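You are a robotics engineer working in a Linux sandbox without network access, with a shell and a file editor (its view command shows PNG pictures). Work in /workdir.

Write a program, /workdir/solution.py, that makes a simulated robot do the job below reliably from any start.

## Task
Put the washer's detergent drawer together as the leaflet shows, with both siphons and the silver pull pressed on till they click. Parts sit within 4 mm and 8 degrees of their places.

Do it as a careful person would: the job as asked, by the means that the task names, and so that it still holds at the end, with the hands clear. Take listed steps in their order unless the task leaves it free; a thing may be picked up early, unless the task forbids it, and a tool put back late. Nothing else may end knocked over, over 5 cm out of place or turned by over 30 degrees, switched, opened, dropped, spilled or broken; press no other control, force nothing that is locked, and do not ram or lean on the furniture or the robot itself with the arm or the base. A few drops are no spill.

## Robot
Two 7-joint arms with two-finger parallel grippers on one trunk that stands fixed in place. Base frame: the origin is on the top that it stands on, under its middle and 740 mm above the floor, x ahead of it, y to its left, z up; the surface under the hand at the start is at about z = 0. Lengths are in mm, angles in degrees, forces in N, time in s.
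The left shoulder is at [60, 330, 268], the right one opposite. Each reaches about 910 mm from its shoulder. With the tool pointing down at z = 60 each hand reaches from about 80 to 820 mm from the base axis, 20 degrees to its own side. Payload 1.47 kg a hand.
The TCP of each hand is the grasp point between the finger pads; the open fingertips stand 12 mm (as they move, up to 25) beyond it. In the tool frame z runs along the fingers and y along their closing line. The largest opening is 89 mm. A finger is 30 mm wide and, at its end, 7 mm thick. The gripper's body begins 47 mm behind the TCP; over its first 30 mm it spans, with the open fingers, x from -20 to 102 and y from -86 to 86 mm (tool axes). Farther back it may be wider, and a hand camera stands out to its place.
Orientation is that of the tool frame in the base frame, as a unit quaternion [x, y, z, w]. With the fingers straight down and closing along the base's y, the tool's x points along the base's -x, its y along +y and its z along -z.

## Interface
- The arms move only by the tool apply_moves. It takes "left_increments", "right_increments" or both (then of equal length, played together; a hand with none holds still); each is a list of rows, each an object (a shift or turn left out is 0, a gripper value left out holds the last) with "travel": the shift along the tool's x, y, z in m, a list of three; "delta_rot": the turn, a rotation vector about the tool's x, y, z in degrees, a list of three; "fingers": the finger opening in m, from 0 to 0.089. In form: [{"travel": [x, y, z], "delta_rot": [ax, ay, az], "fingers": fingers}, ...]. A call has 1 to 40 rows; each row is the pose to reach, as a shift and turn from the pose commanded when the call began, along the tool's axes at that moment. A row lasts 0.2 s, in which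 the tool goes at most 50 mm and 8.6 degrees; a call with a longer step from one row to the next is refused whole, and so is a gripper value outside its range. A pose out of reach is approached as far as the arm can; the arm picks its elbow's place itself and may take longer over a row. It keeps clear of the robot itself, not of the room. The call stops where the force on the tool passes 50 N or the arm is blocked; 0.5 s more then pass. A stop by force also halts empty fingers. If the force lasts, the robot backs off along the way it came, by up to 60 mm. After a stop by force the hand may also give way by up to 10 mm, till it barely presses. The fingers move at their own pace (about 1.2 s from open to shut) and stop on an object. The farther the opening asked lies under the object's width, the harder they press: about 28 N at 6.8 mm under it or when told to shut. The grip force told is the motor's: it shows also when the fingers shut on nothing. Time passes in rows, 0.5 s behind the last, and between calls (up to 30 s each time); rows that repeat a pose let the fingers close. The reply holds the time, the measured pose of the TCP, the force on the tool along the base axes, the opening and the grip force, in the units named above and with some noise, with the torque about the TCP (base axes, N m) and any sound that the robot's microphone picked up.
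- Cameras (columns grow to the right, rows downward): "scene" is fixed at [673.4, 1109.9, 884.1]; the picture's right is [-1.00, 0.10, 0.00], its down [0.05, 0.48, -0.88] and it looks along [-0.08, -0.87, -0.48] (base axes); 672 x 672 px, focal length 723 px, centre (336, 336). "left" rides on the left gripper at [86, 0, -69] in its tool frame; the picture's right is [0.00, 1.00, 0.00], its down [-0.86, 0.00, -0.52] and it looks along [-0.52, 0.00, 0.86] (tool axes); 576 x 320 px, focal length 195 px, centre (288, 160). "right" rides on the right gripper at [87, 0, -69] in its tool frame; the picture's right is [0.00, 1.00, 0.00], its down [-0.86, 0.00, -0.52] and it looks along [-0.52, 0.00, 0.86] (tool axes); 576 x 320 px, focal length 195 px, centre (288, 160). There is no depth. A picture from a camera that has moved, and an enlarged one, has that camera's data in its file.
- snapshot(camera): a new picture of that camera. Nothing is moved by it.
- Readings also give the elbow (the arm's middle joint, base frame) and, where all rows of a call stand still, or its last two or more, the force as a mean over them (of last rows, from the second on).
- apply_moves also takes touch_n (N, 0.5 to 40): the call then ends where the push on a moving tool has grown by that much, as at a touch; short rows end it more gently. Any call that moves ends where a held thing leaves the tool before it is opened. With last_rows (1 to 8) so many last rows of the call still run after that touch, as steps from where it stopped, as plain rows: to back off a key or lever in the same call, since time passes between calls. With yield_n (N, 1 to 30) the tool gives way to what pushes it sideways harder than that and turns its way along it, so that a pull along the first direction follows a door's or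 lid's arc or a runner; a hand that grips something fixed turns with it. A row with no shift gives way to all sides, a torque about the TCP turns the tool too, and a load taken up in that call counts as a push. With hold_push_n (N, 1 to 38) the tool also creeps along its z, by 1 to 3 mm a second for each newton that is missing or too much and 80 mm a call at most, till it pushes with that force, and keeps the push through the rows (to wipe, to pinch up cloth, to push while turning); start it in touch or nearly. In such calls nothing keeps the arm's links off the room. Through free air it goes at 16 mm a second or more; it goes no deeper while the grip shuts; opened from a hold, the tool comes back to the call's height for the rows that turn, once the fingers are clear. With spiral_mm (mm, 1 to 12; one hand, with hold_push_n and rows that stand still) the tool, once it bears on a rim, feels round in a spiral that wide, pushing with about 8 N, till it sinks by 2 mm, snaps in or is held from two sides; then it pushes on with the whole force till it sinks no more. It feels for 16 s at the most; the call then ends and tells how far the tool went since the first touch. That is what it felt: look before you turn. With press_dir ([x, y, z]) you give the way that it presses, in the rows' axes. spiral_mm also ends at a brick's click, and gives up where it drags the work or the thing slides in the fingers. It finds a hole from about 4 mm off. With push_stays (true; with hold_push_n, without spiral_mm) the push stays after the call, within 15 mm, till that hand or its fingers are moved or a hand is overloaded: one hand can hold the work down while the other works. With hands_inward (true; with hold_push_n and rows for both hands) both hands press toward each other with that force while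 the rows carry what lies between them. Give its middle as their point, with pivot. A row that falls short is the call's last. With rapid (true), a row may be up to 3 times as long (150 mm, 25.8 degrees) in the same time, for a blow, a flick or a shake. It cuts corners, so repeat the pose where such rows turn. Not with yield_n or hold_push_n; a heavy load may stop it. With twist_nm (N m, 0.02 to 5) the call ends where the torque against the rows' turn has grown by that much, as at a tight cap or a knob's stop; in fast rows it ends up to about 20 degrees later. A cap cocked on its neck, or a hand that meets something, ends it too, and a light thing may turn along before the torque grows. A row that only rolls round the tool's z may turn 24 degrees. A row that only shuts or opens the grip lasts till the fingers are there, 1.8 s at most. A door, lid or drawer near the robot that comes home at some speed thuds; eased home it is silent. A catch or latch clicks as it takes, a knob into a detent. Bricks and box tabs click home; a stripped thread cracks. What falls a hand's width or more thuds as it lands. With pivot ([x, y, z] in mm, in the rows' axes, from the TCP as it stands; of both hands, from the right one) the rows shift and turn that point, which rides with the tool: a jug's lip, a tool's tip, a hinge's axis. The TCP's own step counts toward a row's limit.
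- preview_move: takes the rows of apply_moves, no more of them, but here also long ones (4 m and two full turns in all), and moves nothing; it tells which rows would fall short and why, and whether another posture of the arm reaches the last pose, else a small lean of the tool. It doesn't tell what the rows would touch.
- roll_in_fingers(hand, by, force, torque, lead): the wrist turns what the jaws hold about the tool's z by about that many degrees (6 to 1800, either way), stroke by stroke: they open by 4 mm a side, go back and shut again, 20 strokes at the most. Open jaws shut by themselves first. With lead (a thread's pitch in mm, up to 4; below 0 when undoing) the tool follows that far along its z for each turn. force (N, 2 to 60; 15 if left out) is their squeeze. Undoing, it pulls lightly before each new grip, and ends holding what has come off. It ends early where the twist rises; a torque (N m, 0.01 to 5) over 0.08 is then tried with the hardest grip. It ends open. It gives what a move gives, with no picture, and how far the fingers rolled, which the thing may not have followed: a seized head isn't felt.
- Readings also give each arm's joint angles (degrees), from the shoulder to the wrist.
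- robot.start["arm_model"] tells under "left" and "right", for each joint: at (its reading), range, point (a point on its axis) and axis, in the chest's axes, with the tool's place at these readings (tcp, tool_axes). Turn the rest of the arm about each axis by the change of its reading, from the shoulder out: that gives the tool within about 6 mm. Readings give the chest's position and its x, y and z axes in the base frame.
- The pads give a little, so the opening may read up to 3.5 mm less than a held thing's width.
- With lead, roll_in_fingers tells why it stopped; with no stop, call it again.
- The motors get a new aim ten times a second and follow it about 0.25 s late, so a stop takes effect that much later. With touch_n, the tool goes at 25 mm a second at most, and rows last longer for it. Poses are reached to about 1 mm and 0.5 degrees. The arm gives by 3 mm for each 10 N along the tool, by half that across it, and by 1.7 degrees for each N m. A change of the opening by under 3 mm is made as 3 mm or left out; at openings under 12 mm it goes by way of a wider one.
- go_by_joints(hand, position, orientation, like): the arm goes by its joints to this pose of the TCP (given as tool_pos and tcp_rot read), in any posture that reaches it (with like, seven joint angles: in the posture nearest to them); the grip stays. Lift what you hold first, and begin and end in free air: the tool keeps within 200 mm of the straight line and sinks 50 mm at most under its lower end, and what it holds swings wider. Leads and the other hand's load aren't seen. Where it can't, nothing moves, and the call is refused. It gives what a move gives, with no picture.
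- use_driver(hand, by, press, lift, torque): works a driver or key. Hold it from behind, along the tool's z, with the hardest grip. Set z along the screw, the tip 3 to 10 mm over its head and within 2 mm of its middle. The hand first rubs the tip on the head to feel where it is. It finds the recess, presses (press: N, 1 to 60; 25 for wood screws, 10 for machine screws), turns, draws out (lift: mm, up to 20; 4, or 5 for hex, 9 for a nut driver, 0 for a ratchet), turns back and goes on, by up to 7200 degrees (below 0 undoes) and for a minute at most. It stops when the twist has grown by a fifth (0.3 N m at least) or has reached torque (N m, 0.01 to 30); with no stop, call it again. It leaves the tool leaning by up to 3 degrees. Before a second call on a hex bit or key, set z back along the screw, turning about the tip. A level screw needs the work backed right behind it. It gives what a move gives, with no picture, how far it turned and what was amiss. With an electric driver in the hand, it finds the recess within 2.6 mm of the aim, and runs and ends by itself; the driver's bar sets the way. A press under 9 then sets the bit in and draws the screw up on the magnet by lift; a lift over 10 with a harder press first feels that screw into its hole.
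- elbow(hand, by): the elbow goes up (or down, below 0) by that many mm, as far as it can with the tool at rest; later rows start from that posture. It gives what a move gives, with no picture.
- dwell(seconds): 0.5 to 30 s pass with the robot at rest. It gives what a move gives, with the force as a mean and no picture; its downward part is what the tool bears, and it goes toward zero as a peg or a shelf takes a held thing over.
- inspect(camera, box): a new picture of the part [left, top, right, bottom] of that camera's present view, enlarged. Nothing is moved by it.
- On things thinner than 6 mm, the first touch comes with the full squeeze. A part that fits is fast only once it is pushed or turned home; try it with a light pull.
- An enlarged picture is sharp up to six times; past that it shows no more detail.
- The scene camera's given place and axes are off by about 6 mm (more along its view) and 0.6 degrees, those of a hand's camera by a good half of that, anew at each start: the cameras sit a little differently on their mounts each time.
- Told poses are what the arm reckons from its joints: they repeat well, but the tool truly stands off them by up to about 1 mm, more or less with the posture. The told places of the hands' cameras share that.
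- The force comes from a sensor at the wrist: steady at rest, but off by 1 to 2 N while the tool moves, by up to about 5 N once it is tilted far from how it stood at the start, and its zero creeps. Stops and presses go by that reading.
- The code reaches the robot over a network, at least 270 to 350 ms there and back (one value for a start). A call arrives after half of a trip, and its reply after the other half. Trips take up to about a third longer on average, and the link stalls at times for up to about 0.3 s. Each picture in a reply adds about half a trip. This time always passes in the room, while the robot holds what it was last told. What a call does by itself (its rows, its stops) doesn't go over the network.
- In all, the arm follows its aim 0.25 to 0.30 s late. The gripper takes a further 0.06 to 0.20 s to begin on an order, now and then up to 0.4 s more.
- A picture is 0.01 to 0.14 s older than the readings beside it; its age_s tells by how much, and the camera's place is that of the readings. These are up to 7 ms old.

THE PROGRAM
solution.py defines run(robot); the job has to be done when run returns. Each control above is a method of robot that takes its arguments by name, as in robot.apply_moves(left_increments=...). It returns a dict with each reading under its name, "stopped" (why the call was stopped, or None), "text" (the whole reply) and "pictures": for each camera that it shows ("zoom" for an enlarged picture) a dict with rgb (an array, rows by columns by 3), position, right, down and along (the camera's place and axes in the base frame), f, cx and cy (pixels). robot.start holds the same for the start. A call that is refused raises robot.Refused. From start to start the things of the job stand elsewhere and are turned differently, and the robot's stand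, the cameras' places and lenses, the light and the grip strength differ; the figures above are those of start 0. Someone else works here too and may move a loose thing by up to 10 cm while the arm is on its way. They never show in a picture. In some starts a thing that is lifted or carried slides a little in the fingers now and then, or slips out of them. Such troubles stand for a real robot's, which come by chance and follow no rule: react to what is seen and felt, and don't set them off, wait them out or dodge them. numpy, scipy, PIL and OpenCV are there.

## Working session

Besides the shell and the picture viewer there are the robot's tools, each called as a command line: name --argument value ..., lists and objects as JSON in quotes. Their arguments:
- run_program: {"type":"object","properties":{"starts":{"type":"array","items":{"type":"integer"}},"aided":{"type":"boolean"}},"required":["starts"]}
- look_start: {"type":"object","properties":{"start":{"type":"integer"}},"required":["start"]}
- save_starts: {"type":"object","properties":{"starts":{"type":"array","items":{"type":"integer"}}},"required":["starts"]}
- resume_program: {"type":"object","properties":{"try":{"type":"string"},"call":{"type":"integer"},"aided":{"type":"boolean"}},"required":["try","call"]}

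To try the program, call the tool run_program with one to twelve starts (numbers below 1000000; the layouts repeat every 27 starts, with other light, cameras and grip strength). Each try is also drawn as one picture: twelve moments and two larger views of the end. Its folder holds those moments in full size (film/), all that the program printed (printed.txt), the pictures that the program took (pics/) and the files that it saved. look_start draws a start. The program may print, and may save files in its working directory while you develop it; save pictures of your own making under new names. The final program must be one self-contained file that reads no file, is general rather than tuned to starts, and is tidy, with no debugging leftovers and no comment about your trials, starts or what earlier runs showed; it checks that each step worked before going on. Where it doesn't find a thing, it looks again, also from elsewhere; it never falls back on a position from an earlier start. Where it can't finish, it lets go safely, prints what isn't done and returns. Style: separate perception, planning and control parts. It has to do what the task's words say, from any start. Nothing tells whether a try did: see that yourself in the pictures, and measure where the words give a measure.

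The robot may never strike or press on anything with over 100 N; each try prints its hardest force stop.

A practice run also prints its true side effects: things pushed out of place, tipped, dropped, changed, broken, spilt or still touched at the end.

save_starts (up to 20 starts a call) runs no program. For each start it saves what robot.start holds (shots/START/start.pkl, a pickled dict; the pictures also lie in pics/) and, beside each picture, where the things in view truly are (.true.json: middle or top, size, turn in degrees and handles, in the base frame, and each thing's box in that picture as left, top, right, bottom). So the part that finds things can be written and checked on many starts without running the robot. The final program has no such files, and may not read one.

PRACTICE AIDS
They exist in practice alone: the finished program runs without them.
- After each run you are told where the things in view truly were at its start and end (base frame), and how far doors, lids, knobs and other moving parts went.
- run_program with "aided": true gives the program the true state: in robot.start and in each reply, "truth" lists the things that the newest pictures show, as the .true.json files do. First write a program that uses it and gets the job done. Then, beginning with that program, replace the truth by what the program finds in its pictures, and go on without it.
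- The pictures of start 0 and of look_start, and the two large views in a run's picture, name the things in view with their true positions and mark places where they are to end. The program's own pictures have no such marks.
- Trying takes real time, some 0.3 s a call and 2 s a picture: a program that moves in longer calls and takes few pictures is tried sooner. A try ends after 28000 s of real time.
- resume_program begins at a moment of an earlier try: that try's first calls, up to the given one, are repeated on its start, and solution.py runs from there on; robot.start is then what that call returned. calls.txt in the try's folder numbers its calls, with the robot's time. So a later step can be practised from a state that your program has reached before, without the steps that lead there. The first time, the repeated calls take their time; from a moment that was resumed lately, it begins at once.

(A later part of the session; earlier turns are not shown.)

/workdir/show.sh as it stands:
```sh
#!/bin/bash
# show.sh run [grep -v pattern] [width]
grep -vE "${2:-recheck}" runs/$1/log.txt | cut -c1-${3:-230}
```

run_program --starts '[6,20,9,13,17,24,19,8]' --aided true

```text
start 6: the program ran to its end; ended at 1078 s after 587 calls; force stops 0; side effects: none; picture: runs/018_start6/film.png
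truly, at the start (base frame, mm): detergent drawer shell middle [555.0, -35.0, 20.0], turned 91.0 degrees; teal flap middle [596.0, -265.0, 35.0], turned 90.0 degrees; dark sieve middle [596.0, -365.0, 35.0], turned 90.0 degrees; orange flap middle [615.0, 145.0, 35.0], turned 90.0 degrees; gel cup middle [445.0, 145.0, 32.0], turned 90.0 degrees; slotted cover middle [418.0, 245.0, 25.0], turned -11.0 degrees; release catch middle [639.0, 167.0, 32.0], turned -93.0 degrees; drawer front panel middle [396.0, -438.0, 35.0], turned 154.0 degrees; blue siphon middle [549.0, 198.0, 18.0], turned -142.0 degrees; pink siphon middle [589.0, 250.0, 20.0], turned 69.0 degrees; silver drawer pull middle [674.0, -338.0, 16.0], turned -95.0 degrees; insert board middle [530.0, 195.0, 11.0], turned 90.0 degrees; detergent drawer leaflet middle [216.0, 51.0, 133.0], turned 89.0 degrees; panel board middle [521.0, -315.0, 11.0], turned 90.0 degrees
truly, at the end (base frame, mm): detergent drawer shell middle [557.0, -37.0, 20.0], turned 92.0 degrees; teal flap middle [557.0, -87.0, 31.0], turned 91.0 degrees; dark sieve middle [489.0, -89.0, 31.0], turned 91.0 degrees; orange flap middle [581.0, 23.0, 31.0], turned 92.0 degrees; gel cup middle [617.0, -84.0, 28.0], turned 92.0 degrees; slotted cover middle [615.0, -25.0, 44.0], turned 92.0 degrees; release catch middle [532.0, -27.0, 28.0], turned 91.0 degrees; drawer front panel middle [677.0, -33.0, 36.0], turned 92.0 degrees; blue siphon middle [479.0, -29.0, 32.0], turned -115.0 degrees; pink siphon middle [501.0, 22.0, 32.0], turned 78.0 degrees; silver drawer pull middle [686.0, -33.0, 60.0], turned 92.0 degrees; panel board middle [521.0, -315.0, 11.0], turned 90.0 degrees
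[536] The silver pull: the front panel has moved.
[587] The drawer is put together.
[587] TRUE worst 2.2 mm silver pull, 2 deg; off: [] real 1256s

start 20: the program ran to its end; ended at 1761 s after 809 calls; force stops 0; side effects: none; picture: runs/018_start20/film.png
truly, at the start (base frame, mm): detergent drawer shell middle [536.0, -267.0, 20.0], turned 92.0 degrees; teal flap middle [338.0, -315.0, 35.0], turned 6.0 degrees; dark sieve middle [239.0, -326.0, 35.0], turned 6.0 degrees; orange flap middle [738.0, -305.0, 35.0], turned 1.0 degrees; gel cup middle [734.0, -135.0, 32.0], turned 1.0 degrees; slotted cover middle [828.0, -127.0, 26.0], turned 108.0 degrees; release catch middle [698.0, -338.0, 32.0], turned -107.0 degrees; drawer front panel middle [269.0, -148.0, 43.0], turned 6.0 degrees; blue siphon middle [797.0, -187.0, 18.0], turned -152.0 degrees; pink siphon middle [728.0, -265.0, 20.0], turned 43.0 degrees; silver drawer pull middle [165.0, -248.0, 18.0], turned 52.0 degrees; detergent drawer leaflet middle [495.0, 102.0, 133.0], turned -19.0 degrees; insert board middle [786.0, -218.0, 11.0], turned 1.0 degrees; panel board middle [280.0, -246.0, 11.0], turned 6.0 degrees
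truly, at the end (base frame, mm): detergent drawer shell middle [539.0, -267.0, 20.0], turned 92.0 degrees; teal flap middle [538.0, -317.0, 31.0], turned -88.0 degrees; dark sieve middle [470.0, -318.0, 31.0], turned 92.0 degrees; orange flap middle [562.0, -206.0, 31.0], turned -89.0 degrees; gel cup middle [734.0, -135.0, 32.0], turned 1.0 degrees; slotted cover middle [828.0, -127.0, 26.0], turned 108.0 degrees; release catch middle [514.0, -258.0, 28.0], turned -89.0 degrees; drawer front panel middle [269.0, -148.0, 43.0], turned 6.0 degrees; blue siphon middle [460.0, -259.0, 32.0], turned -81.0 degrees; pink siphon middle [482.0, -208.0, 32.0], turned 110.0 degrees; silver drawer pull middle [165.0, -248.0, 18.0], turned 52.0 degrees; panel board middle [280.0, -246.0, 11.0], turned 6.0 degrees
[490] The dark sieve: it doesn't find its way in.
[581] The dark sieve: the dark sieve isn't to be seen.
[664] The dark sieve: the dark sieve isn't to be seen.
[690] The dark sieve: it can't be taken hold of.
[716] The dark sieve: the arm finds no way there.
[720] The dark sieve: it can't be taken hold of.
[740] The dark sieve: the arm finds no way there.
[762] The dark sieve: the arm finds no way there.
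[777] The dark sieve: it can't be taken hold of.
[781] The dark sieve: it can't be taken hold of.
[785] The dark sieve: it can't be taken hold of.
[789] The dark sieve: it can't be taken hold of.
[793] The dark sieve: it can't be taken hold of.
[797] The dark sieve: it can't be taken hold of.
[801] The dark sieve: it can't be taken hold of.
[805] The dark sieve: it can't be taken hold of.
[805] Stopped: the dark sieve won't go in.
[809] Not fitted: dark sieve, slotted cover, gel cup, front panel, silver pull.
[809] TRUE worst 502.8 mm silver pull, 89 deg; off: ['slotted cover', 'gel cup', 'front panel', 'silver pull'] real 2100s

start 9: the program ran to its end; ended at 991 s after 558 calls; force stops 0; side effects: none; picture: runs/018_start9/film.png
truly, at the start (base frame, mm): detergent drawer shell middle [568.0, -64.0, 20.0], turned 164.0 degrees; teal flap middle [605.0, -270.0, 35.0], turned 90.0 degrees; dark sieve middle [605.0, -370.0, 35.0], turned 90.0 degrees; orange flap middle [615.0, 145.0, 35.0], turned 90.0 degrees; gel cup middle [445.0, 145.0, 32.0], turned 90.0 degrees; slotted cover middle [437.0, 240.0, 27.0], turned 18.0 degrees; release catch middle [690.0, 323.0, 7.0], turned 126.0 degrees; drawer front panel middle [388.0, -434.0, 35.0], turned 134.0 degrees; blue siphon middle [612.0, 215.0, 18.0], turned -149.0 degrees; pink siphon middle [577.0, 148.0, 20.0], turned 61.0 degrees; silver drawer pull middle [544.0, -288.0, 19.0], turned -91.0 degrees; insert board middle [530.0, 195.0, 11.0], turned 90.0 degrees; panel board middle [530.0, -320.0, 11.0], turned 90.0 degrees; detergent drawer leaflet middle [201.0, -40.0, 133.0], turned 78.0 degrees
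truly, at the end (base frame, mm): detergent drawer shell middle [570.0, -66.0, 20.0], turned 165.0 degrees; teal flap middle [618.0, -81.0, 31.0], turned 165.0 degrees; dark sieve middle [601.0, -147.0, 31.0], turned 165.0 degrees; orange flap middle [519.0, -26.0, 31.0], turned 165.0 degrees; gel cup middle [635.0, -23.0, 28.0], turned 164.0 degrees; slotted cover middle [576.0, -8.0, 44.0], turned -15.0 degrees; release catch middle [554.0, -87.0, 28.0], turned -15.0 degrees; drawer front panel middle [601.0, 49.0, 36.0], turned 165.0 degrees; blue siphon middle [540.0, -138.0, 32.0], turned 21.0 degrees; pink siphon middle [498.0, -103.0, 32.0], turned 14.0 degrees; silver drawer pull middle [603.0, 58.0, 60.0], turned 165.0 degrees; detergent drawer leaflet middle [201.0, -40.0, 133.0], turned 78.0 degrees; panel board middle [530.0, -320.0, 11.0], turned 90.0 degrees
[249] The orange flap: the swing was stopped (left hand): the held thing left the tool; the commanded pose is now the measured one.
[558] The drawer is put together.
[558] TRUE worst 1.7 mm gel cup, 1 deg; off: [] real 1194s

start 13: the program ran to its end; ended at 1073 s after 564 calls; force stops 0; side effects: none; picture: runs/018_start13/film.png
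truly, at the start (base frame, mm): detergent drawer shell middle [498.0, -35.0, 20.0], turned 90.0 degrees; teal flap middle [610.0, -209.0, 35.0], turned 99.0 degrees; dark sieve middle [626.0, -308.0, 35.0], turned 99.0 degrees; orange flap middle [615.0, 195.0, 35.0], turned 90.0 degrees; gel cup middle [449.0, 219.0, 32.0], turned 144.0 degrees; slotted cover middle [455.0, 295.0, 27.0], turned 90.0 degrees; release catch middle [545.0, 108.0, 7.0], turned 30.0 degrees; drawer front panel middle [542.0, -372.0, 43.0], turned -52.0 degrees; blue siphon middle [608.0, 300.0, 18.0], turned 129.0 degrees; pink siphon middle [580.0, 233.0, 20.0], turned -43.0 degrees; silver drawer pull middle [504.0, -212.0, 19.0], turned 100.0 degrees; insert board middle [530.0, 245.0, 11.0], turned 90.0 degrees; detergent drawer leaflet middle [235.0, -108.0, 133.0], turned 85.0 degrees; panel board middle [544.0, -271.0, 11.0], turned 99.0 degrees
truly, at the end (base frame, mm): detergent drawer shell middle [500.0, -36.0, 20.0], turned 91.0 degrees; teal flap middle [499.0, -86.0, 31.0], turned 91.0 degrees; dark sieve middle [431.0, -86.0, 31.0], turned 91.0 degrees; orange flap middle [525.0, 24.0, 31.0], turned 91.0 degrees; gel cup middle [558.0, -85.0, 28.0], turned 90.0 degrees; slotted cover middle [558.0, -25.0, 44.0], turned 91.0 degrees; release catch middle [475.0, -26.0, 28.0], turned -90.0 degrees; drawer front panel middle [619.0, -35.0, 36.0], turned 91.0 degrees; blue siphon middle [422.0, -27.0, 32.0], turned 79.0 degrees; pink siphon middle [445.0, 23.0, 32.0], turned 50.0 degrees; silver drawer pull middle [629.0, -35.0, 60.0], turned 90.0 degrees
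[201] The release catch: the fingers missed it.
[564] The drawer is put together.
[564] TRUE worst 2.4 mm silver pull, 2 deg; off: [] real 1259s

start 17: the program ran to its end; ended at 1001 s after 522 calls; force stops 0; side effects: none; picture: runs/018_start17/film.png
truly, at the start (base frame, mm): detergent drawer shell middle [512.0, 27.0, 20.0], turned 94.0 degrees; teal flap middle [555.0, -170.0, 35.0], turned 90.0 degrees; dark sieve middle [555.0, -270.0, 35.0], turned 90.0 degrees; orange flap middle [566.0, 241.0, 35.0], turned 90.0 degrees; gel cup middle [455.0, 216.0, 32.0], turned 62.0 degrees; slotted cover middle [491.0, 319.0, 19.0], turned -4.0 degrees; release catch middle [541.0, 314.0, 32.0], turned -77.0 degrees; drawer front panel middle [423.0, -261.0, 43.0], turned 88.0 degrees; blue siphon middle [597.0, 266.0, 18.0], turned 73.0 degrees; pink siphon middle [612.0, 354.0, 18.0], turned -89.0 degrees; silver drawer pull middle [637.0, -227.0, 10.0], turned 72.0 degrees; insert board middle [481.0, 291.0, 11.0], turned 90.0 degrees; panel board middle [480.0, -220.0, 11.0], turned 90.0 degrees; detergent drawer leaflet middle [173.0, -46.0, 133.0], turned 92.0 degrees
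truly, at the end (base frame, mm): detergent drawer shell middle [513.0, 27.0, 20.0], turned 94.0 degrees; teal flap middle [515.0, -23.0, 31.0], turned 94.0 degrees; dark sieve middle [447.0, -28.0, 31.0], turned 94.0 degrees; orange flap middle [534.0, 89.0, 31.0], turned 95.0 degrees; gel cup middle [576.0, -19.0, 28.0], turned -86.0 degrees; slotted cover middle [571.0, 42.0, 44.0], turned -86.0 degrees; release catch middle [488.0, 36.0, 28.0], turned -85.0 degrees; drawer front panel middle [632.0, 35.0, 36.0], turned 94.0 degrees; blue siphon middle [435.0, 32.0, 32.0], turned -114.0 degrees; pink siphon middle [454.0, 83.0, 32.0], turned -106.0 degrees; silver drawer pull middle [642.0, 36.0, 60.0], turned 94.0 degrees; panel board middle [480.0, -220.0, 11.0], turned 90.0 degrees; insert board middle [481.0, 291.0, 11.0], turned 90.0 degrees; detergent drawer leaflet middle [173.0, -46.0, 133.0], turned 92.0 degrees
[522] The drawer is put together.
[522] TRUE worst 2.4 mm silver pull, 2 deg; off: [] real 1174s

start 24: the program ran to its end; ended at 102 s after 44 calls; force stops 0; side effects: none; picture: runs/018_start24/film.png
truly, at the start (base frame, mm): detergent drawer shell middle [540.0, -59.0, 20.0], turned 89.0 degrees; teal flap middle [618.0, -266.0, 35.0], turned 92.0 degrees; dark sieve middle [621.0, -366.0, 35.0], turned 92.0 degrees; orange flap middle [613.0, 140.0, 35.0], turned 90.0 degrees; gel cup middle [443.0, 139.0, 32.0], turned 90.0 degrees; slotted cover middle [452.0, 239.0, 27.0], turned 90.0 degrees; release catch middle [657.0, 155.0, 32.0], turned -90.0 degrees; drawer front panel middle [666.0, -259.0, 43.0], turned -94.0 degrees; blue siphon middle [564.0, 212.0, 18.0], turned 72.0 degrees; pink siphon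 middle [642.0, 237.0, 20.0], turned -60.0 degrees; silver drawer pull middle [540.0, -445.0, 10.0], turned 3.0 degrees; detergent drawer leaflet middle [203.0, -21.0, 133.0], turned 77.0 degrees; panel board middle [545.0, -319.0, 11.0], turned 92.0 degrees; insert board middle [528.0, 190.0, 11.0], turned 90.0 degrees
truly, at the end (base frame, mm): detergent drawer shell middle [540.0, -59.0, 20.0], turned 89.0 degrees; teal flap middle [618.0, -266.0, 35.0], turned 92.0 degrees; dark sieve middle [621.0, -366.0, 35.0], turned 92.0 degrees; orange flap middle [613.0, 140.0, 35.0], turned 90.0 degrees; gel cup middle [443.0, 139.0, 32.0], turned 90.0 degrees; slotted cover middle [452.0, 239.0, 27.0], turned 90.0 degrees; release catch middle [657.0, 155.0, 32.0], turned -90.0 degrees; drawer front panel middle [666.0, -259.0, 43.0], turned -94.0 degrees; blue siphon middle [564.0, 212.0, 18.0], turned 72.0 degrees; pink siphon middle [642.0, 237.0, 20.0], turned -60.0 degrees; silver drawer pull middle [540.0, -445.0, 10.0], turned 3.0 degrees
[40] Stopped: the arm finds no way there.
[44] Not fitted: pink siphon, blue siphon, release catch, orange flap, teal flap, dark sieve, slotted cover, gel cup, front panel, silver pull.
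[44] TRUE worst 407.3 mm silver pull, 177 deg; off: ['pink siphon', 'blue siphon', 'release catch', 'orange flap', 'teal flap', 'dark sieve', 'slotted cover', 'gel cup', 'front panel', 'silver pull'] real 147s

start 19: the program ran to its end; ended at 3409 s after 1706 calls; force stops 0; side effects: none; picture: runs/018_start19/film.png
truly, at the start (base frame, mm): detergent drawer shell middle [569.0, 144.0, 20.0], turned 78.0 degrees; teal flap middle [602.0, -65.0, 35.0], turned 90.0 degrees; dark sieve middle [601.0, -165.0, 35.0], turned 90.0 degrees; orange flap middle [596.0, 344.0, 35.0], turned 88.0 degrees; gel cup middle [441.0, 335.0, 32.0], turned 122.0 degrees; slotted cover middle [432.0, 437.0, 27.0], turned 60.0 degrees; release catch middle [610.0, 426.0, 32.0], turned -125.0 degrees; drawer front panel middle [428.0, -114.0, 43.0], turned 90.0 degrees; blue siphon middle [516.0, 391.0, 18.0], turned 32.0 degrees; pink siphon middle [557.0, 331.0, 20.0], turned 117.0 degrees; silver drawer pull middle [682.0, -56.0, 16.0], turned -102.0 degrees; panel board middle [527.0, -115.0, 11.0], turned 90.0 degrees; detergent drawer leaflet middle [205.0, 40.0, 133.0], turned 85.0 degrees; insert board middle [514.0, 397.0, 11.0], turned 88.0 degrees
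truly, at the end (base frame, mm): detergent drawer shell middle [579.0, 141.0, 20.0], turned 78.0 degrees; teal flap middle [566.0, 93.0, 31.0], turned -102.0 degrees; dark sieve middle [500.0, 107.0, 31.0], turned 78.0 degrees; orange flap middle [616.0, 195.0, 31.0], turned 78.0 degrees; gel cup middle [625.0, 80.0, 28.0], turned -102.0 degrees; slotted cover middle [638.0, 138.0, 44.0], turned -102.0 degrees; release catch middle [557.0, 156.0, 28.0], turned -102.0 degrees; drawer front panel middle [695.0, 115.0, 36.0], turned 78.0 degrees; blue siphon middle [504.0, 168.0, 32.0], turned -127.0 degrees; pink siphon middle [538.0, 212.0, 32.0], turned -120.0 degrees; silver drawer pull middle [704.0, 113.0, 61.0], turned 78.0 degrees; insert board middle [514.0, 397.0, 11.0], turned 88.0 degrees
[177] The blue siphon: the shell has moved.
[322] The teal flap: it doesn't find its way in.
[432] The slotted cover: it doesn't find its way in.
[526] The gel cup: the shell has moved.
[850] The silver pull: the silver pull isn't to be seen.
[946] The silver pull: the silver pull isn't to be seen.
[967] The silver pull: it can't be taken hold of.
[1060] The silver pull: the silver pull isn't to be seen.
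[1074] The silver pull: it is no longer there.
[1177] The silver pull: the silver pull isn't to be seen.
[1268] The silver pull: the silver pull isn't to be seen.
[1364] The silver pull: the silver pull isn't to be seen.
[1457] The silver pull: the silver pull isn't to be seen.
[1551] The silver pull: the silver pull isn't to be seen.
[1609] The silver pull: it is no longer there.
[1705] The silver pull: the silver pull isn't to be seen.
[1705] Stopped: the silver pull won't go in.
[1706] Not fitted: silver pull.
[1706] TRUE worst 2.1 mm silver pull, 2 deg; off: [] real 3556s

start 8: the program ran to its end; ended at 1042 s after 556 calls; force stops 0; side effects: none; picture: runs/018_start8/film.png
truly, at the start (base frame, mm): detergent drawer shell middle [530.0, 22.0, 20.0], turned 91.0 degrees; teal flap middle [602.0, -166.0, 35.0], turned 89.0 degrees; dark sieve middle [600.0, -266.0, 35.0], turned 89.0 degrees; orange flap middle [615.0, 245.0, 35.0], turned 90.0 degrees; gel cup middle [445.0, 245.0, 32.0], turned 90.0 degrees; slotted cover middle [677.0, 195.0, 16.0], turned 6.0 degrees; release catch middle [696.0, 309.0, 7.0], turned -60.0 degrees; drawer front panel middle [456.0, -229.0, 43.0], turned -94.0 degrees; blue siphon middle [620.0, 350.0, 18.0], turned -1.0 degrees; pink siphon middle [528.0, 318.0, 20.0], turned -155.0 degrees; silver drawer pull middle [545.0, -314.0, 19.0], turned 115.0 degrees; insert board middle [530.0, 295.0, 11.0], turned 90.0 degrees; detergent drawer leaflet middle [199.0, 35.0, 133.0], turned 92.0 degrees; panel board middle [526.0, -215.0, 11.0], turned 89.0 degrees
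truly, at the end (base frame, mm): detergent drawer shell middle [530.0, 20.0, 20.0], turned 91.0 degrees; teal flap middle [530.0, -29.0, 31.0], turned 91.0 degrees; dark sieve middle [461.0, -32.0, 31.0], turned 91.0 degrees; orange flap middle [554.0, 80.0, 31.0], turned 91.0 degrees; gel cup middle [589.0, -28.0, 28.0], turned -89.0 degrees; slotted cover middle [589.0, 31.0, 44.0], turned 91.0 degrees; release catch middle [505.0, 30.0, 28.0], turned -89.0 degrees; drawer front panel middle [649.0, 22.0, 36.0], turned 91.0 degrees; blue siphon middle [452.0, 29.0, 32.0], turned 39.0 degrees; pink siphon middle [474.0, 79.0, 32.0], turned 76.0 degrees; silver drawer pull middle [659.0, 22.0, 60.0], turned 91.0 degrees; insert board middle [529.0, 295.0, 11.0], turned 90.0 degrees
[556] The drawer is put together.
[556] TRUE worst 2.1 mm silver pull, 2 deg; off: [] real 1249s
```

```bash
cd /workdir && ./show.sh 018_start24 | tail -22; echo; ./show.sh 018_start20 | awk -F'[][ ]' '$2>=460 && $2<=600' | cut -c1-210 | head -60
```

```text
[19 v7 36s] find insert board 550 0.47 [1.86 1.62 1.51 1.51] |T d=[ 0.7 -2.5 0.5] tilt 0/0 dyaw 0.2
[19 v7 36s] find panel board 550 0.45 [1.86 1.64 1.44 1.32] |T d=[-3.9 -2.7 0.1] tilt 0/0 dyaw 0.3
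[19 v7 36s] find shell 550 0.45 [1.89 1.27 1.26 1.17] |T d=[-1.8 -1.1 0. ] tilt 0/0 dyaw 0.4
[19 v7 36s] find leaflet 550 0.58 [1.59 1.18 1.16 1.10] |T d=[-2.5 -5. -0.6] tilt 0/0 dyaw -0.7
[29 v10 80s] NEAR LEAFLET go_by_joints right 11.72 [ 24.6 50.4 13.8 57.5 -11. 73.1 -83.3]
[30 v11 80s] calibrate right [0.70 0.69 0.68 0.73] [ 1.6 2.25 -1.87 0.49 0.07 -0.37] |T d=[ 0.9 0.5 -0. ] tilt 0/0 dyaw 0.2
[40 v14 96s] PRINT Stopped: the arm finds no way there.
[44 v14 102s] PRINT Not fitted: pink siphon, blue siphon, release catch, orange flap, teal flap, dark sieve, slotted cover, gel cup, front panel, silver pull.
[44 v14 102s] PRINT TRUE worst 407.3 mm silver pull, 177 deg; off: [pink siphon blue siphon release catch orange flap teal flap dark sieve slotted cover gel cup front panel silver pull] real 147s
[44 v14 102s] END real 147s

[463 v161 902s] find dark sieve 25 0.80 [2.50 2.49 2.49 2.49] |T d=[-0.8 -1.1 -1.2] tilt 0/0 dyaw -0.0
[464 v162 902s] plan left to seat cost 7.4 grip 0.2 w4 pick tilt 15 camup False open 20 c1.9 | place tilt 15 open 20 drop 0 c2.2
[471 v163 920s] glance dark sieve 0.86 [-0.16 0.67 -0.14 0.13 0.27 0.04] |T d=[-0.8 -0.5 -1.3] tilt 0/0 dyaw 0.0
[471 v163 920s] settled 0 [0.04 0.49 0.39]
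[472 v163 923s] down [ 0.02 -0.21 1. -0.05 0.22 0.03]
[473 v163 925s] shut 4.10 [-0.2 -0.4 0.1]
[475 v164 927s] held 0.81 4.10 [-0.08 0.07 -0.2 0.16 0.38 0.08] |T d=[-0.9 0.5 -0.3] tilt 0/0 dyaw -0.1
[478 v165 931s] held 0.86 4.10 [ 0.24 0.01 0.23 0.2 -0.02 0.1 ] |T d=[ 0.5 0.6 -0.3] tilt 0/0 dyaw 0.2
[479 v166 931s] glance shell 0.61 [ 0.73 -0.79 -0.08 0.01 -0. -0.08] |T d=[-0.2 -2.3 -0.5] tilt 0/0 dyaw 0.1
[481 v166 936s] settled 2 [0.67 0.11 0.28]
[482 v167 936s] held 0.84 4.10 [ 0.03 -0.25 0.07 0.05 0.37 0.15] |T d=[ 0.2 0.2 -0.5] tilt 0/0 dyaw 0.0
[483 v168 936s] glance shell 0.58 [ 0.37 -0.7 0.07 0. -0.01 -0.07] |T d=[-0.5 -2.2 -0.4] tilt 0/0 dyaw 0.1
[489 v168 948s] settled 5 [0.09 0.81 0.48]
[490 v168 952s] STOPPED apply_moves stopped in row 12 (left hand): the held thing left the tool; the commanded pose is now the measured one
[490 v168 952s] lead 29.54 True [-1. -0.2 -0.3] [ 0.02 -0.03 -29.54 -0.03 0.03 -0.43]
[490 v168 952s] PRINT The dark sieve: it doesn't find its way in.
[502 v172 968s] find dark sieve 25 0.56 [1.38 1.38 1.38 1.34] |T d=[-1.1 -4. -1.9] tilt 90/0 dyaw -82.0
[506 v174 975s] find dark sieve 170 0.64 [1.83 1.72 1.70 1.64] |T d=[ 13.1 -105.1 6.9] tilt 104/0 dyaw -73.5
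[514 v178 984s] find dark sieve 25 0.56 [1.68 1.67 1.66 1.64] |T d=[ 45.3 -125.4 -4.8] tilt 18/0 dyaw 88.4
[533 v187 1014s] find dark sieve 280 0.41 [1.35 1.25 1.22 1.21] |T d=[221. 23.6 5.9] tilt 11/0 dyaw -1.6
[540 v191 1028s] find dark sieve 25 0.39 [1.38 1.38 1.32 1.31] |T d=[226.9 31.2 4.3] tilt 99/0 dyaw 65.6
[574 v206 1087s] find dark sieve 550 0.34 [1.43 1.41 1.31 1.31] |T d=[211. 119.2 2.3] tilt 10/0 dyaw -1.5
[581 v210 1109s] find dark sieve 25 0.51 [1.96 1.90 1.89 1.83] |T d=[218.7 97.7 4.3] tilt 9/0 dyaw -0.8
[581 v210 1109s] PRINT The dark sieve: the dark sieve isn't to be seen.
[588 v214 1116s] find dark sieve 25 0.47 [1.88 1.79 1.78 1.77] |T d=[218.4 100.5 3.9] tilt 9/0 dyaw -0.8
[592 v216 1122s] find dark sieve 170 0.56 [1.86 1.84 1.84 1.83] |T d=[218.4 78.3 2.8] tilt 9/0 dyaw -1.2
[599 v220 1132s] find dark sieve 25 0.49 [1.91 1.90 1.90 1.90] |T d=[219.7 74.2 3.8] tilt 11/0 dyaw -0.7
```

```bash
cd /workdir && ./show.sh 018_start19 | awk -F'[][ ]' '($2>=165 && $2<=200) || ($2>=310 && $2<=345) || ($2>=420 && $2<=450) || ($2>=680 && $2<=860)' | grep -v settled | cut -c1-220 | head -120
```

```text
[166 v65 361s] glance blue siphon 0.77 [ 0.54 -0.35 0.75 0.28 -0.42 -0.25] |T d=[ 1.3 1.9 -3.2] tilt 87/87 dyaw 4.1
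[167 v65 364s] down [-0.16 -0.2 -0.28 0.28 0.16 0.16]
[168 v65 366s] shut 20.80 [-0.2 -0.6 0.9]
[170 v66 368s] held 0.73 20.80 [-0.09 0.82 -1.19 -0.06 -0.8 -0.12] |T d=[ 0.5 0.8 -2.1] tilt 88/87 dyaw 3.2
[176 v67 381s] held 0.75 20.80 [ 0.49 0.12 -0.11 0.06 -0.48 0.12] |T d=[ 1. 3. -1.] tilt 1/1 dyaw -4.0
[177 v68 381s] glance shell 0.37 [-0.23 0.63 0.1 0. -0.01 0.17] |T d=[-0.1 4.6 0.6] tilt 0/0 dyaw 0.2
[177 v68 381s] PRINT The blue siphon: the shell has moved.
[184 v72 391s] find shell 130 0.58 [2.08 2.08 1.34 1.23] |T d=[ 2.2 2. -0.4] tilt 0/0 dyaw -0.1
[186 v74 391s] held 0.71 20.80 [-0.14 -0.1 -1.22 -0.03 -0.65 -0.04] |T d=[ 0.5 0.9 -2.3] tilt 68/68 dyaw 4.3
[190 v75 402s] held 0.73 20.80 [ 0.18 0.11 -0.35 0.05 -0.39 0.07] |T d=[ 1.3 2.4 -1.7] tilt 0/0 dyaw -4.1
[191 v76 402s] glance shell 0.55 [ 0.48 -0.37 0.22 0.01 -0.03 -0.06] |T d=[ 2.7 1.6 -0.2] tilt 0/0 dyaw -0.2
[194 v77 409s] held 0.72 20.80 [ 0.13 0.41 -0.36 -0.11 -0.32 -0.22] |T d=[ 0.9 2.2 -1. ] tilt 1/1 dyaw -4.1
[195 v78 409s] glance shell 0.50 [ 1.04 0.1 0.24 0.01 -0.02 -0.03] |T d=[ 3.2 2.1 -0.1] tilt 0/0 dyaw -0.2
[196 v78 413s] lead 21.75 False [-1. -0.3 0.9] [ -0.25 -0.01 -21.75 -0.32 0.59 -0.06]
[197 v78 417s] in 6.55 False [-0.1 -0.2 0.1] [-0.75 0.39 -6.55 -0.32 0.59 -0.06]
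[310 v114 603s] held 0.81 4.00 [ 0.49 0.96 -0.17 0.25 0.04 0.11] |T d=[-0.6 -0.4 1. ] tilt 1/1 dyaw -0.1
[313 v115 606s] held 0.73 4.00 [ 0.1 1.3 0.14 0.49 -0.16 -0.13] |T d=[-0.7 -0. 0.7] tilt 0/0 dyaw -0.2
[314 v116 606s] glance shell 0.46 [-0.62 -0.13 0.22 0. -0. -0.02] |T d=[1.2 3.4 0.4] tilt 0/0 dyaw -0.3
[317 v117 612s] held 0.73 4.00 [-0.21 0.97 -0.04 -0.01 0.14 -0.02] |T d=[-0.5 1.2 0.1] tilt 1/1 dyaw 0.4
[318 v118 612s] glance shell 0.47 [-0.77 -0.18 0.3 0.01 -0. 0.07] |T d=[1. 3.3 0.5] tilt 0/0 dyaw -0.2
[322 v118 621s] lead 35.82 True [0. 0.1 1. ] [ -0.29 -0.8 -35.82 -0.25 -0.13 -0.05]
[322 v118 621s] PRINT The teal flap: it doesn't find its way in.
[333 v122 640s] find shell 130 0.58 [2.03 2.02 1.34 1.24] |T d=[ 2.2 1.3 -0.1] tilt 0/0 dyaw -0.4
[335 v124 640s] held 0.86 4.00 [0.13 0.37 0.15 0.35 0.02 0. ] |T d=[-0.9 -0.1 0.5] tilt 0/0 dyaw -0.3
[339 v125 652s] held 0.78 4.00 [-0.08 -0.53 0.22 -0.02 -0.25 -0.22] |T d=[-0.7 0.2 0.2] tilt 0/0 dyaw -0.3
[340 v126 652s] glance shell 0.74 [-2.05 -1.23 0.27 -0. 0.01 0.09] |T d=[0.1 0.1 0.2] tilt 0/0 dyaw -0.3
[343 v127 658s] held 0.83 4.00 [ 0.05 -0.33 0.1 0.27 -0.05 -0.22] |T d=[-0. -0.1 0.8] tilt 1/1 dyaw -0.3
[344 v128 658s] glance shell 0.52 [-1.13 1.02 0.12 0. 0.01 0.1 ] |T d=[ 1. 2.3 -0. ] tilt 0/0 dyaw -0.3
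[420 v155 787s] held 0.77 5.90 [ 0.69 -1.3 -0.2 0.11 -0.61 -0. ] |T d=[ 2.9 -0.3 0.5] tilt 0/1 dyaw -0.2
[421 v156 787s] glance shell 0.56 [ 0.15 0.64 -0.01 0.01 0.01 0.09] |T d=[0.4 0.6 0.4] tilt 0/0 dyaw -0.2
[424 v157 792s] held 0.79 5.90 [ 0.76 -0.79 0.27 -0.11 -0.6 0.19] |T d=[ 3.4 -0.6 -0.3] tilt 0/1 dyaw -0.4
[425 v158 792s] glance shell 0.60 [ 0.47 0.25 -0.1 0.01 0.03 0.11] |T d=[0.7 0.2 0.3] tilt 0/0 dyaw -0.2
[432 v158 808s] lead 6.75 True [-0.9 -0.1 1.9] [ 0.39 0.09 -6.75 -0.2 0.04 -0.17]
[432 v158 808s] PRINT The slotted cover: it doesn't find its way in.
[441 v162 819s] find shell 130 0.74 [2.19 2.17 1.24 1.22] |T d=[ 2.4 0.6 -0.1] tilt 0/0 dyaw -0.2
[443 v164 819s] held 0.77 5.90 [ 0.66 -1.93 -0.33 0.09 -0.18 -0.08] |T d=[ 3. -0.2 -0.6] tilt 1/1 dyaw -0.0
[445 v165 825s] held 0.77 5.90 [-0.58 0.9 -0.44 -0.06 -0.28 0.02] |T d=[ 3.2 -0.6 0.4] tilt 1/0 dyaw -0.0
[446 v166 825s] glance shell 0.76 [ 0.9 -0.46 0.25 -0.01 -0. -0.05] |T d=[3.3 0.2 0.1] tilt 0/0 dyaw -0.3
[449 v167 830s] held 0.75 5.90 [ 0.34 0.47 0.19 -0.07 -0.59 0.21] |T d=[ 3.5 -0. 0.1] tilt 1/0 dyaw -0.5
[450 v168 830s] glance shell 0.77 [ 1.5 -0.78 0.27 -0.01 -0. 0.02] |T d=[ 3.9 -0.2 0.2] tilt 0/0 dyaw -0.2
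[682 v248 1242s] held 0.75 32.00 [-0.55 -0.11 0.59 0.07 0.48 0.17] |T d=[ 1.2 3.9 -1.1] tilt 2/4 dyaw -0.3
[683 v249 1242s] glance front panel 0.61 [ 0.37 -0.11 0.02 0. -0. 0.03] |T d=[ 1. 1.8 -0.8] tilt 2/2 dyaw -0.2
[686 v250 1247s] held 0.74 32.00 [0.42 0.13 0.95 0.11 0.47 0.02] |T d=[ 0.9 3.3 -1.7] tilt 2/3 dyaw 0.2
[687 v251 1247s] glance front panel 0.62 [ 0.19 -0.34 0.05 0. -0. 0. ] |T d=[ 0.9 1.6 -0.8] tilt 2/2 dyaw -0.2
[689 v251 1254s] lead 16.28 False [-1.9 -1.1 0.5] [ -0.69 0.58 -16.28 0.26 -0.13 0.23]
[690 v251 1256s] in 11.98 True [-1.1 -0.6 1.2] [ -0.33 0.82 -11.98 0.35 -0.06 0.32]
[695 v252 1264s] glance silver pull 0.70 [ 0.38 -0.09 -3.65 -0.52 0.22 0.29] |T d=[1.7 4.4 2.2] tilt 2/7 dyaw 0.0
[697 v252 1269s] touch 8.43 [-1.1 -1.1 1.2]
[698 v252 1271s] press 8.43 [-2. -0.5 5.1]
[699 v252 1272s] press 8.23 [-2.1 -0.6 7.4]
[700 v252 1274s] press 8.33 [-3.4 0.3 10.4]
[701 v252 1275s] press 8.23 [-4.7 0.8 14.1]
[702 v252 1277s] press 8.13 [-4.3 1.3 16.5]
[703 v252 1278s] press 7.94 [-4.1 0.9 18.7]
[704 v252 1280s] press 7.84 [-4.7 1. 22.4]
[705 v252 1282s] press 7.84 [-5.3 1.3 24.7]
[706 v252 1283s] press 7.64 [-5.9 2.3 28. ]
[707 v252 1284s] press 7.54 [-6. 2.9 30.2]
[708 v252 1286s] press 7.54 [-6.2 2.5 32.5]
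[709 v252 1288s] press 7.54 [-6.3 2.4 34.9]
[709 v252 1290s] SHIFT detergent drawer shell [577.00 142.00 25.00] [576.00 142.00 20.00]
[711 v253 1290s] glance shell 0.56 [ 0.56 1.93 0.02 -0.01 -0.01 -0.18] |T d=[-1.2 4.3 -0.8] tilt 0/0 dyaw -0.1
[712 v254 1290s] glance silver pull 0.33 [ 0.25 0.1 3.92 0.46 0.22 -0.31] |T d=[-0. 6.9 -2.1] tilt 2/7 dyaw -0.7
[712 v254 1290s] CHECK silver pull False [0.00 0.00 0.00]
[720 v258 1303s] find silver pull 25 0.62 [1.62 1.62 1.55 1.54] |T d=[ 3.1 3.3 -1.8] tilt 7/7 dyaw 0.1
[728 v263 1315s] find shell 130 0.71 [2.02 1.20 1.09 0.98] |T d=[1.7 0.3 0. ] tilt 0/0 dyaw -0.1
[733 v265 1326s] glance silver pull 0.75 [ 0.79 -0.81 2.68 0.28 0.73 -0.18] |T d=[4. 2.4 0.8] tilt 7/7 dyaw -0.0
[735 v265 1332s] touch 8.05 [-1.5 -0.5 1.5]
[736 v265 1333s] press 8.05 [-0.5 -1.1 3.3]
[737 v265 1335s] press 7.95 [-2.2 -0.2 7.3]
[738 v265 1336s] press 7.65 [-3.9 0.5 10. ]
[739 v265 1338s] press 7.55 [-5.4 1.2 14. ]
[740 v265 1339s] press 7.75 [-5.4 1.1 16.2]
[741 v265 1341s] press 7.65 [-4.9 1.8 18.6]
[742 v265 1342s] press 7.35 [-5.3 2.2 21.9]
[743 v265 1344s] press 7.35 [-5.9 2.2 24.4]
[744 v265 1345s] press 7.25 [-7.1 2.3 28.2]
[745 v265 1347s] press 7.25 [-7.2 2.5 30.3]
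[746 v265 1348s] press 7.35 [-7.7 2.6 32.6]
[747 v265 1350s] press 7.36 [-7.6 2.4 34.9]
[747 v265 1352s] SHIFT detergent drawer shell [579.00 141.00 24.00] [579.00 141.00 20.00]
[749 v266 1352s] glance shell 0.69 [-0.13 1.99 0.07 -0. -0. -0.16] |T d=[-1.4 3.3 0.1] tilt 0/0 dyaw -0.3
[750 v267 1352s] glance silver pull 0.43 [ 0.43 -1.11 -1.96 -0.43 0.52 -0.29] |T d=[-0.5 4. -3.2] tilt 8/2 dyaw -0.3
[750 v267 1352s] CHECK silver pull False [0.55 -1.69 8.89]
[759 v271 1367s] find silver pull 25 0.53 [1.53 1.48 1.41 1.40] |T d=[ 2.7 1.8 -2.3] tilt 2/2 dyaw 0.2
[764 v273 1380s] find silver pull 170 0.63 [1.54 1.41 1.41 1.40] |T d=[-135.7 -114.2 -10.5] tilt 66/2 dyaw -80.0
[773 v277 1398s] find silver pull 25 0.31 [0.89 0.86 0.85 0.78] |T d=[-101.5 -109.8 -39.3] tilt 98/2 dyaw -78.5
[795 v286 1439s] find silver pull 280 0.30 [0.87 0.87 0.84 0.83] |T d=[-298.7 342.5 -44.2] tilt 177/2 dyaw -170.3
[805 v290 1470s] find silver pull 25 0.24 [0.84 0.82 0.79 0.77] |T d=[-104.9 -115.3 -40.4] tilt 72/2 dyaw -76.6
[840 v305 1536s] find silver pull 550 0.32 [1.07 1.07 1.04 1.03] |T d=[-257.2 -139.6 -44.2] tilt 11/2 dyaw -78.3
[850 v309 1571s] find silver pull 25 0.27 [0.88 0.88 0.86 0.85] |T d=[-238. -132.8 -20.9] tilt 76/2 dyaw 101.2
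[850 v309 1571s] PRINT The silver pull: the silver pull isn't to be seen.
[858 v313 1587s] find silver pull 25 0.28 [0.91 0.91 0.91 0.91] |T d=[-243.8 -113. -48.3] tilt 63/2 dyaw 101.5
```

```bash
cd /workdir && cat runs/018_start24/calls.txt | tail -22 | cut -c1-260; ./show.sh 018_start19 | grep -E "calibrate|find shell|glance shell" | cut -c1-170 | head -50
```

```text
23 66.1 s go_by_joints
24 66.5 s snapshot
25 70.5 s go_by_joints
26 74.0 s go_by_joints
27 74.3 s snapshot
28 77.4 s go_by_joints
29 80.2 s go_by_joints
30 80.6 s snapshot
31 83.9 s go_by_joints
32 84.4 s snapshot
33 87.5 s go_by_joints
34 87.8 s snapshot
35 90.0 s go_by_joints
36 90.3 s snapshot
37 92.1 s apply_moves
38 93.6 s apply_moves
39 95.1 s apply_moves
40 96.5 s apply_moves
41 97.9 s apply_moves
42 99.3 s apply_moves
43 100.7 s apply_moves
44 102.1 s apply_moves
[19 v7 37s] find shell 550 0.43 [1.71 1.24 1.11 1.09] |T d=[ 4.4 -0.6 0.2] tilt 0/0 dyaw 0.5
[29 v11 84s] calibrate right [0.61 0.64 0.58 0.63] [ 1.29 2.77 5.23 0.25 -0.61 -0.18] |T d=[-0.3 0.3 0.2] tilt 0/0 dyaw 0.3
[47 v18 120s] calibrate left [0.65 0.51 0.55 0.60] [ 0.35 1.6 4.75 -0.75 -0.11 0.06] |T d=[1.7 1.6 0.2] tilt 0/0 dyaw 0.3
[127 v54 290s] glance shell 0.61 [ 0.5 -0.69 0.19 0.01 -0.02 0.05] |T d=[2.2 0.9 0.4] tilt 0/0 dyaw 0.4
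[131 v56 297s] glance shell 0.60 [ 1.04 -0.15 0.25 0.01 -0.03 -0.12] |T d=[2.8 1.4 0.5] tilt 0/0 dyaw 0.2
[151 v58 334s] glance shell 0.75 [-0.64 1.51 0.1 -0.01 -0.01 -0.2 ] |T d=[0.1 4. 0.6] tilt 0/0 dyaw 0.0
[177 v68 381s] glance shell 0.37 [-0.23 0.63 0.1 0. -0.01 0.17] |T d=[-0.1 4.6 0.6] tilt 0/0 dyaw 0.2
[184 v72 391s] find shell 130 0.58 [2.08 2.08 1.34 1.23] |T d=[ 2.2 2. -0.4] tilt 0/0 dyaw -0.1
[191 v76 402s] glance shell 0.55 [ 0.48 -0.37 0.22 0.01 -0.03 -0.06] |T d=[ 2.7 1.6 -0.2] tilt 0/0 dyaw -0.2
[195 v78 409s] glance shell 0.50 [ 1.04 0.1 0.24 0.01 -0.02 -0.03] |T d=[ 3.2 2.1 -0.1] tilt 0/0 dyaw -0.2
[213 v80 444s] glance shell 0.63 [-0.45 1.08 0.09 -0. -0. 0.1 ] |T d=[-0.2 3.2 -0. ] tilt 0/0 dyaw -0.1
[236 v90 478s] glance shell 0.75 [ 1.31 -0.04 0.1 -0.03 -0.01 0.09] |T d=[1.1 3.1 0.1] tilt 0/0 dyaw 0.0
[240 v92 483s] glance shell 0.73 [ 1.34 0.34 0.08 -0.03 -0.01 0.08] |T d=[1.1 3.5 0. ] tilt 0/0 dyaw 0.0
[251 v93 508s] glance shell 0.73 [ 0.26 0.8 0.04 -0.03 -0.01 -0.14] |T d=[1.4 3.3 0.1] tilt 0/0 dyaw -0.1
[275 v103 540s] glance shell 0.79 [ 0.15 -0.38 0.13 -0.02 0. -0.02] |T d=[1.5 2.9 0.2] tilt 0/0 dyaw -0.1
[281 v105 550s] glance shell 0.74 [-0.01 0.24 0.07 -0.03 0.01 -0.05] |T d=[1.4 3.6 0.2] tilt 0/0 dyaw -0.2
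[291 v106 574s] glance shell 0.72 [ 0.41 -0.08 0.05 -0.02 0. -0.11] |T d=[1.8 3.5 0.2] tilt 0/0 dyaw -0.3
[314 v116 606s] glance shell 0.46 [-0.62 -0.13 0.22 0. -0. -0.02] |T d=[1.2 3.4 0.4] tilt 0/0 dyaw -0.3
[318 v118 612s] glance shell 0.47 [-0.77 -0.18 0.3 0.01 -0. 0.07] |T d=[1. 3.3 0.5] tilt 0/0 dyaw -0.2
[333 v122 640s] find shell 130 0.58 [2.03 2.02 1.34 1.24] |T d=[ 2.2 1.3 -0.1] tilt 0/0 dyaw -0.4
[340 v126 652s] glance shell 0.74 [-2.05 -1.23 0.27 -0. 0.01 0.09] |T d=[0.1 0.1 0.2] tilt 0/0 dyaw -0.3
[344 v128 658s] glance shell 0.52 [-1.13 1.02 0.12 0. 0.01 0.1 ] |T d=[ 1. 2.3 -0. ] tilt 0/0 dyaw -0.3
[348 v130 664s] glance shell 0.70 [-1.79 -1.41 0.37 -0. 0.01 0.11] |T d=[ 0.4 -0.1 0.2] tilt 0/0 dyaw -0.3
[355 v132 674s] glance shell 0.70 [-1.8 -1.37 0.34 -0. 0.01 0.12] |T d=[ 0.4 -0. 0.2] tilt 0/0 dyaw -0.3
[360 v133 689s] glance shell 0.71 [-0.26 -0.07 0.14 -0. 0. -0.02] |T d=[ 0.1 -0.1 0.4] tilt 0/0 dyaw -0.3
[383 v143 720s] glance shell 0.78 [-0.1 0.11 -0.04 0. 0. 0.1 ] |T d=[0. 0. 0.3] tilt 0/0 dyaw -0.2
[387 v145 725s] glance shell 0.80 [ 0.13 -0.14 0.03 0. 0.01 0.1 ] |T d=[ 0.2 -0.3 0.4] tilt 0/0 dyaw -0.2
[396 v146 748s] glance shell 0.73 [ 0.04 0.16 0.04 -0. 0. -0.09] |T d=[ 0.3 -0.1 0.4] tilt 0/0 dyaw -0.3
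[421 v156 787s] glance shell 0.56 [ 0.15 0.64 -0.01 0.01 0.01 0.09] |T d=[0.4 0.6 0.4] tilt 0/0 dyaw -0.2
[425 v158 792s] glance shell 0.60 [ 0.47 0.25 -0.1 0.01 0.03 0.11] |T d=[0.7 0.2 0.3] tilt 0/0 dyaw -0.2
[441 v162 819s] find shell 130 0.74 [2.19 2.17 1.24 1.22] |T d=[ 2.4 0.6 -0.1] tilt 0/0 dyaw -0.2
[446 v166 825s] glance shell 0.76 [ 0.9 -0.46 0.25 -0.01 -0. -0.05] |T d=[3.3 0.2 0.1] tilt 0/0 dyaw -0.3
[450 v168 830s] glance shell 0.77 [ 1.5 -0.78 0.27 -0.01 -0. 0.02] |T d=[ 3.9 -0.2 0.2] tilt 0/0 dyaw -0.2
[461 v169 851s] glance shell 0.78 [-0.41 -0.01 0.09 0. -0. -0.01] |T d=[ 3.5 -0.2 0.2] tilt 0/0 dyaw -0.2
[484 v179 888s] glance shell 0.44 [ 0.43 0.18 0.25 -0.01 0.01 -0.16] |T d=[3.9 0. 0.5] tilt 0/0 dyaw -0.4
[488 v181 894s] glance shell 0.45 [ 0.47 0.7 -0.12 -0. -0. -0.16] |T d=[4. 0.5 0.1] tilt 0/0 dyaw -0.4
[494 v182 909s] glance shell 0.47 [-0.14 -0.68 0.04 -0. -0. -0.17] |T d=[3.8 0.8 0.2] tilt 0/0 dyaw -0.6
[513 v192 936s] find shell 130 0.63 [1.85 1.82 1.22 1.06] |T d=[ 2. 2.2 -0.4] tilt 0/0 dyaw -0.1
[526 v197 959s] glance shell 0.41 [-0.76 0.02 -0.1 0. -0.01 -0.35] |T d=[ 1.2 2.2 -0.5] tilt 0/0 dyaw -0.5
[533 v201 967s] find shell 130 0.67 [1.97 1.95 1.25 1.09] |T d=[ 1.3 0.5 -0.8] tilt 0/0 dyaw -0.2
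[538 v205 973s] glance shell 0.60 [-0.62 -1.18 -0.04 0.01 -0.01 -0.21] |T d=[ 0.7 -0.7 -0.8] tilt 0/0 dyaw -0.5
[543 v207 981s] glance shell 0.65 [-0.85 -1.48 0.03 0.03 -0.01 -0.09] |T d=[ 0.4 -1. -0.8] tilt 0/0 dyaw -0.3
[549 v208 998s] glance shell 0.58 [ 0.3 0.16 0.03 0.02 -0.01 -0.01] |T d=[-0.3 -0.8 -0.7] tilt 0/0 dyaw -0.3
[576 v218 1044s] glance shell 0.48 [ 0.54 1.04 -0.09 -0.01 0.01 0.08] |T d=[ 0.3 0.2 -0.8] tilt 0/0 dyaw -0.3
[580 v220 1052s] glance shell 0.48 [ 0.16 1.12 -0.08 -0. 0.01 0.05] |T d=[-0.1 0.3 -0.8] tilt 0/0 dyaw -0.3
[588 v222 1064s] glance shell 0.50 [-0.64 1.33 -0.08 0. -0. 0.17] |T d=[ 1.1 -0.5 -0.8] tilt 0/0 dyaw -0.2
[599 v223 1087s] glance shell 0.43 [ 0.12 0.88 0.02 -0. 0. 0.28] |T d=[ 1.2 0.4 -0.8] tilt 0/0 dyaw 0.1
[711 v253 1290s] glance shell 0.56 [ 0.56 1.93 0.02 -0.01 -0.01 -0.18] |T d=[-1.2 4.3 -0.8] tilt 0/0 dyaw -0.1
[728 v263 1315s] find shell 130 0.71 [2.02 1.20 1.09 0.98] |T d=[1.7 0.3 0. ] tilt 0/0 dyaw -0.1
[749 v266 1352s] glance shell 0.69 [-0.13 1.99 0.07 -0. -0. -0.16] |T d=[-1.4 3.3 0.1] tilt 0/0 dyaw -0.3
```

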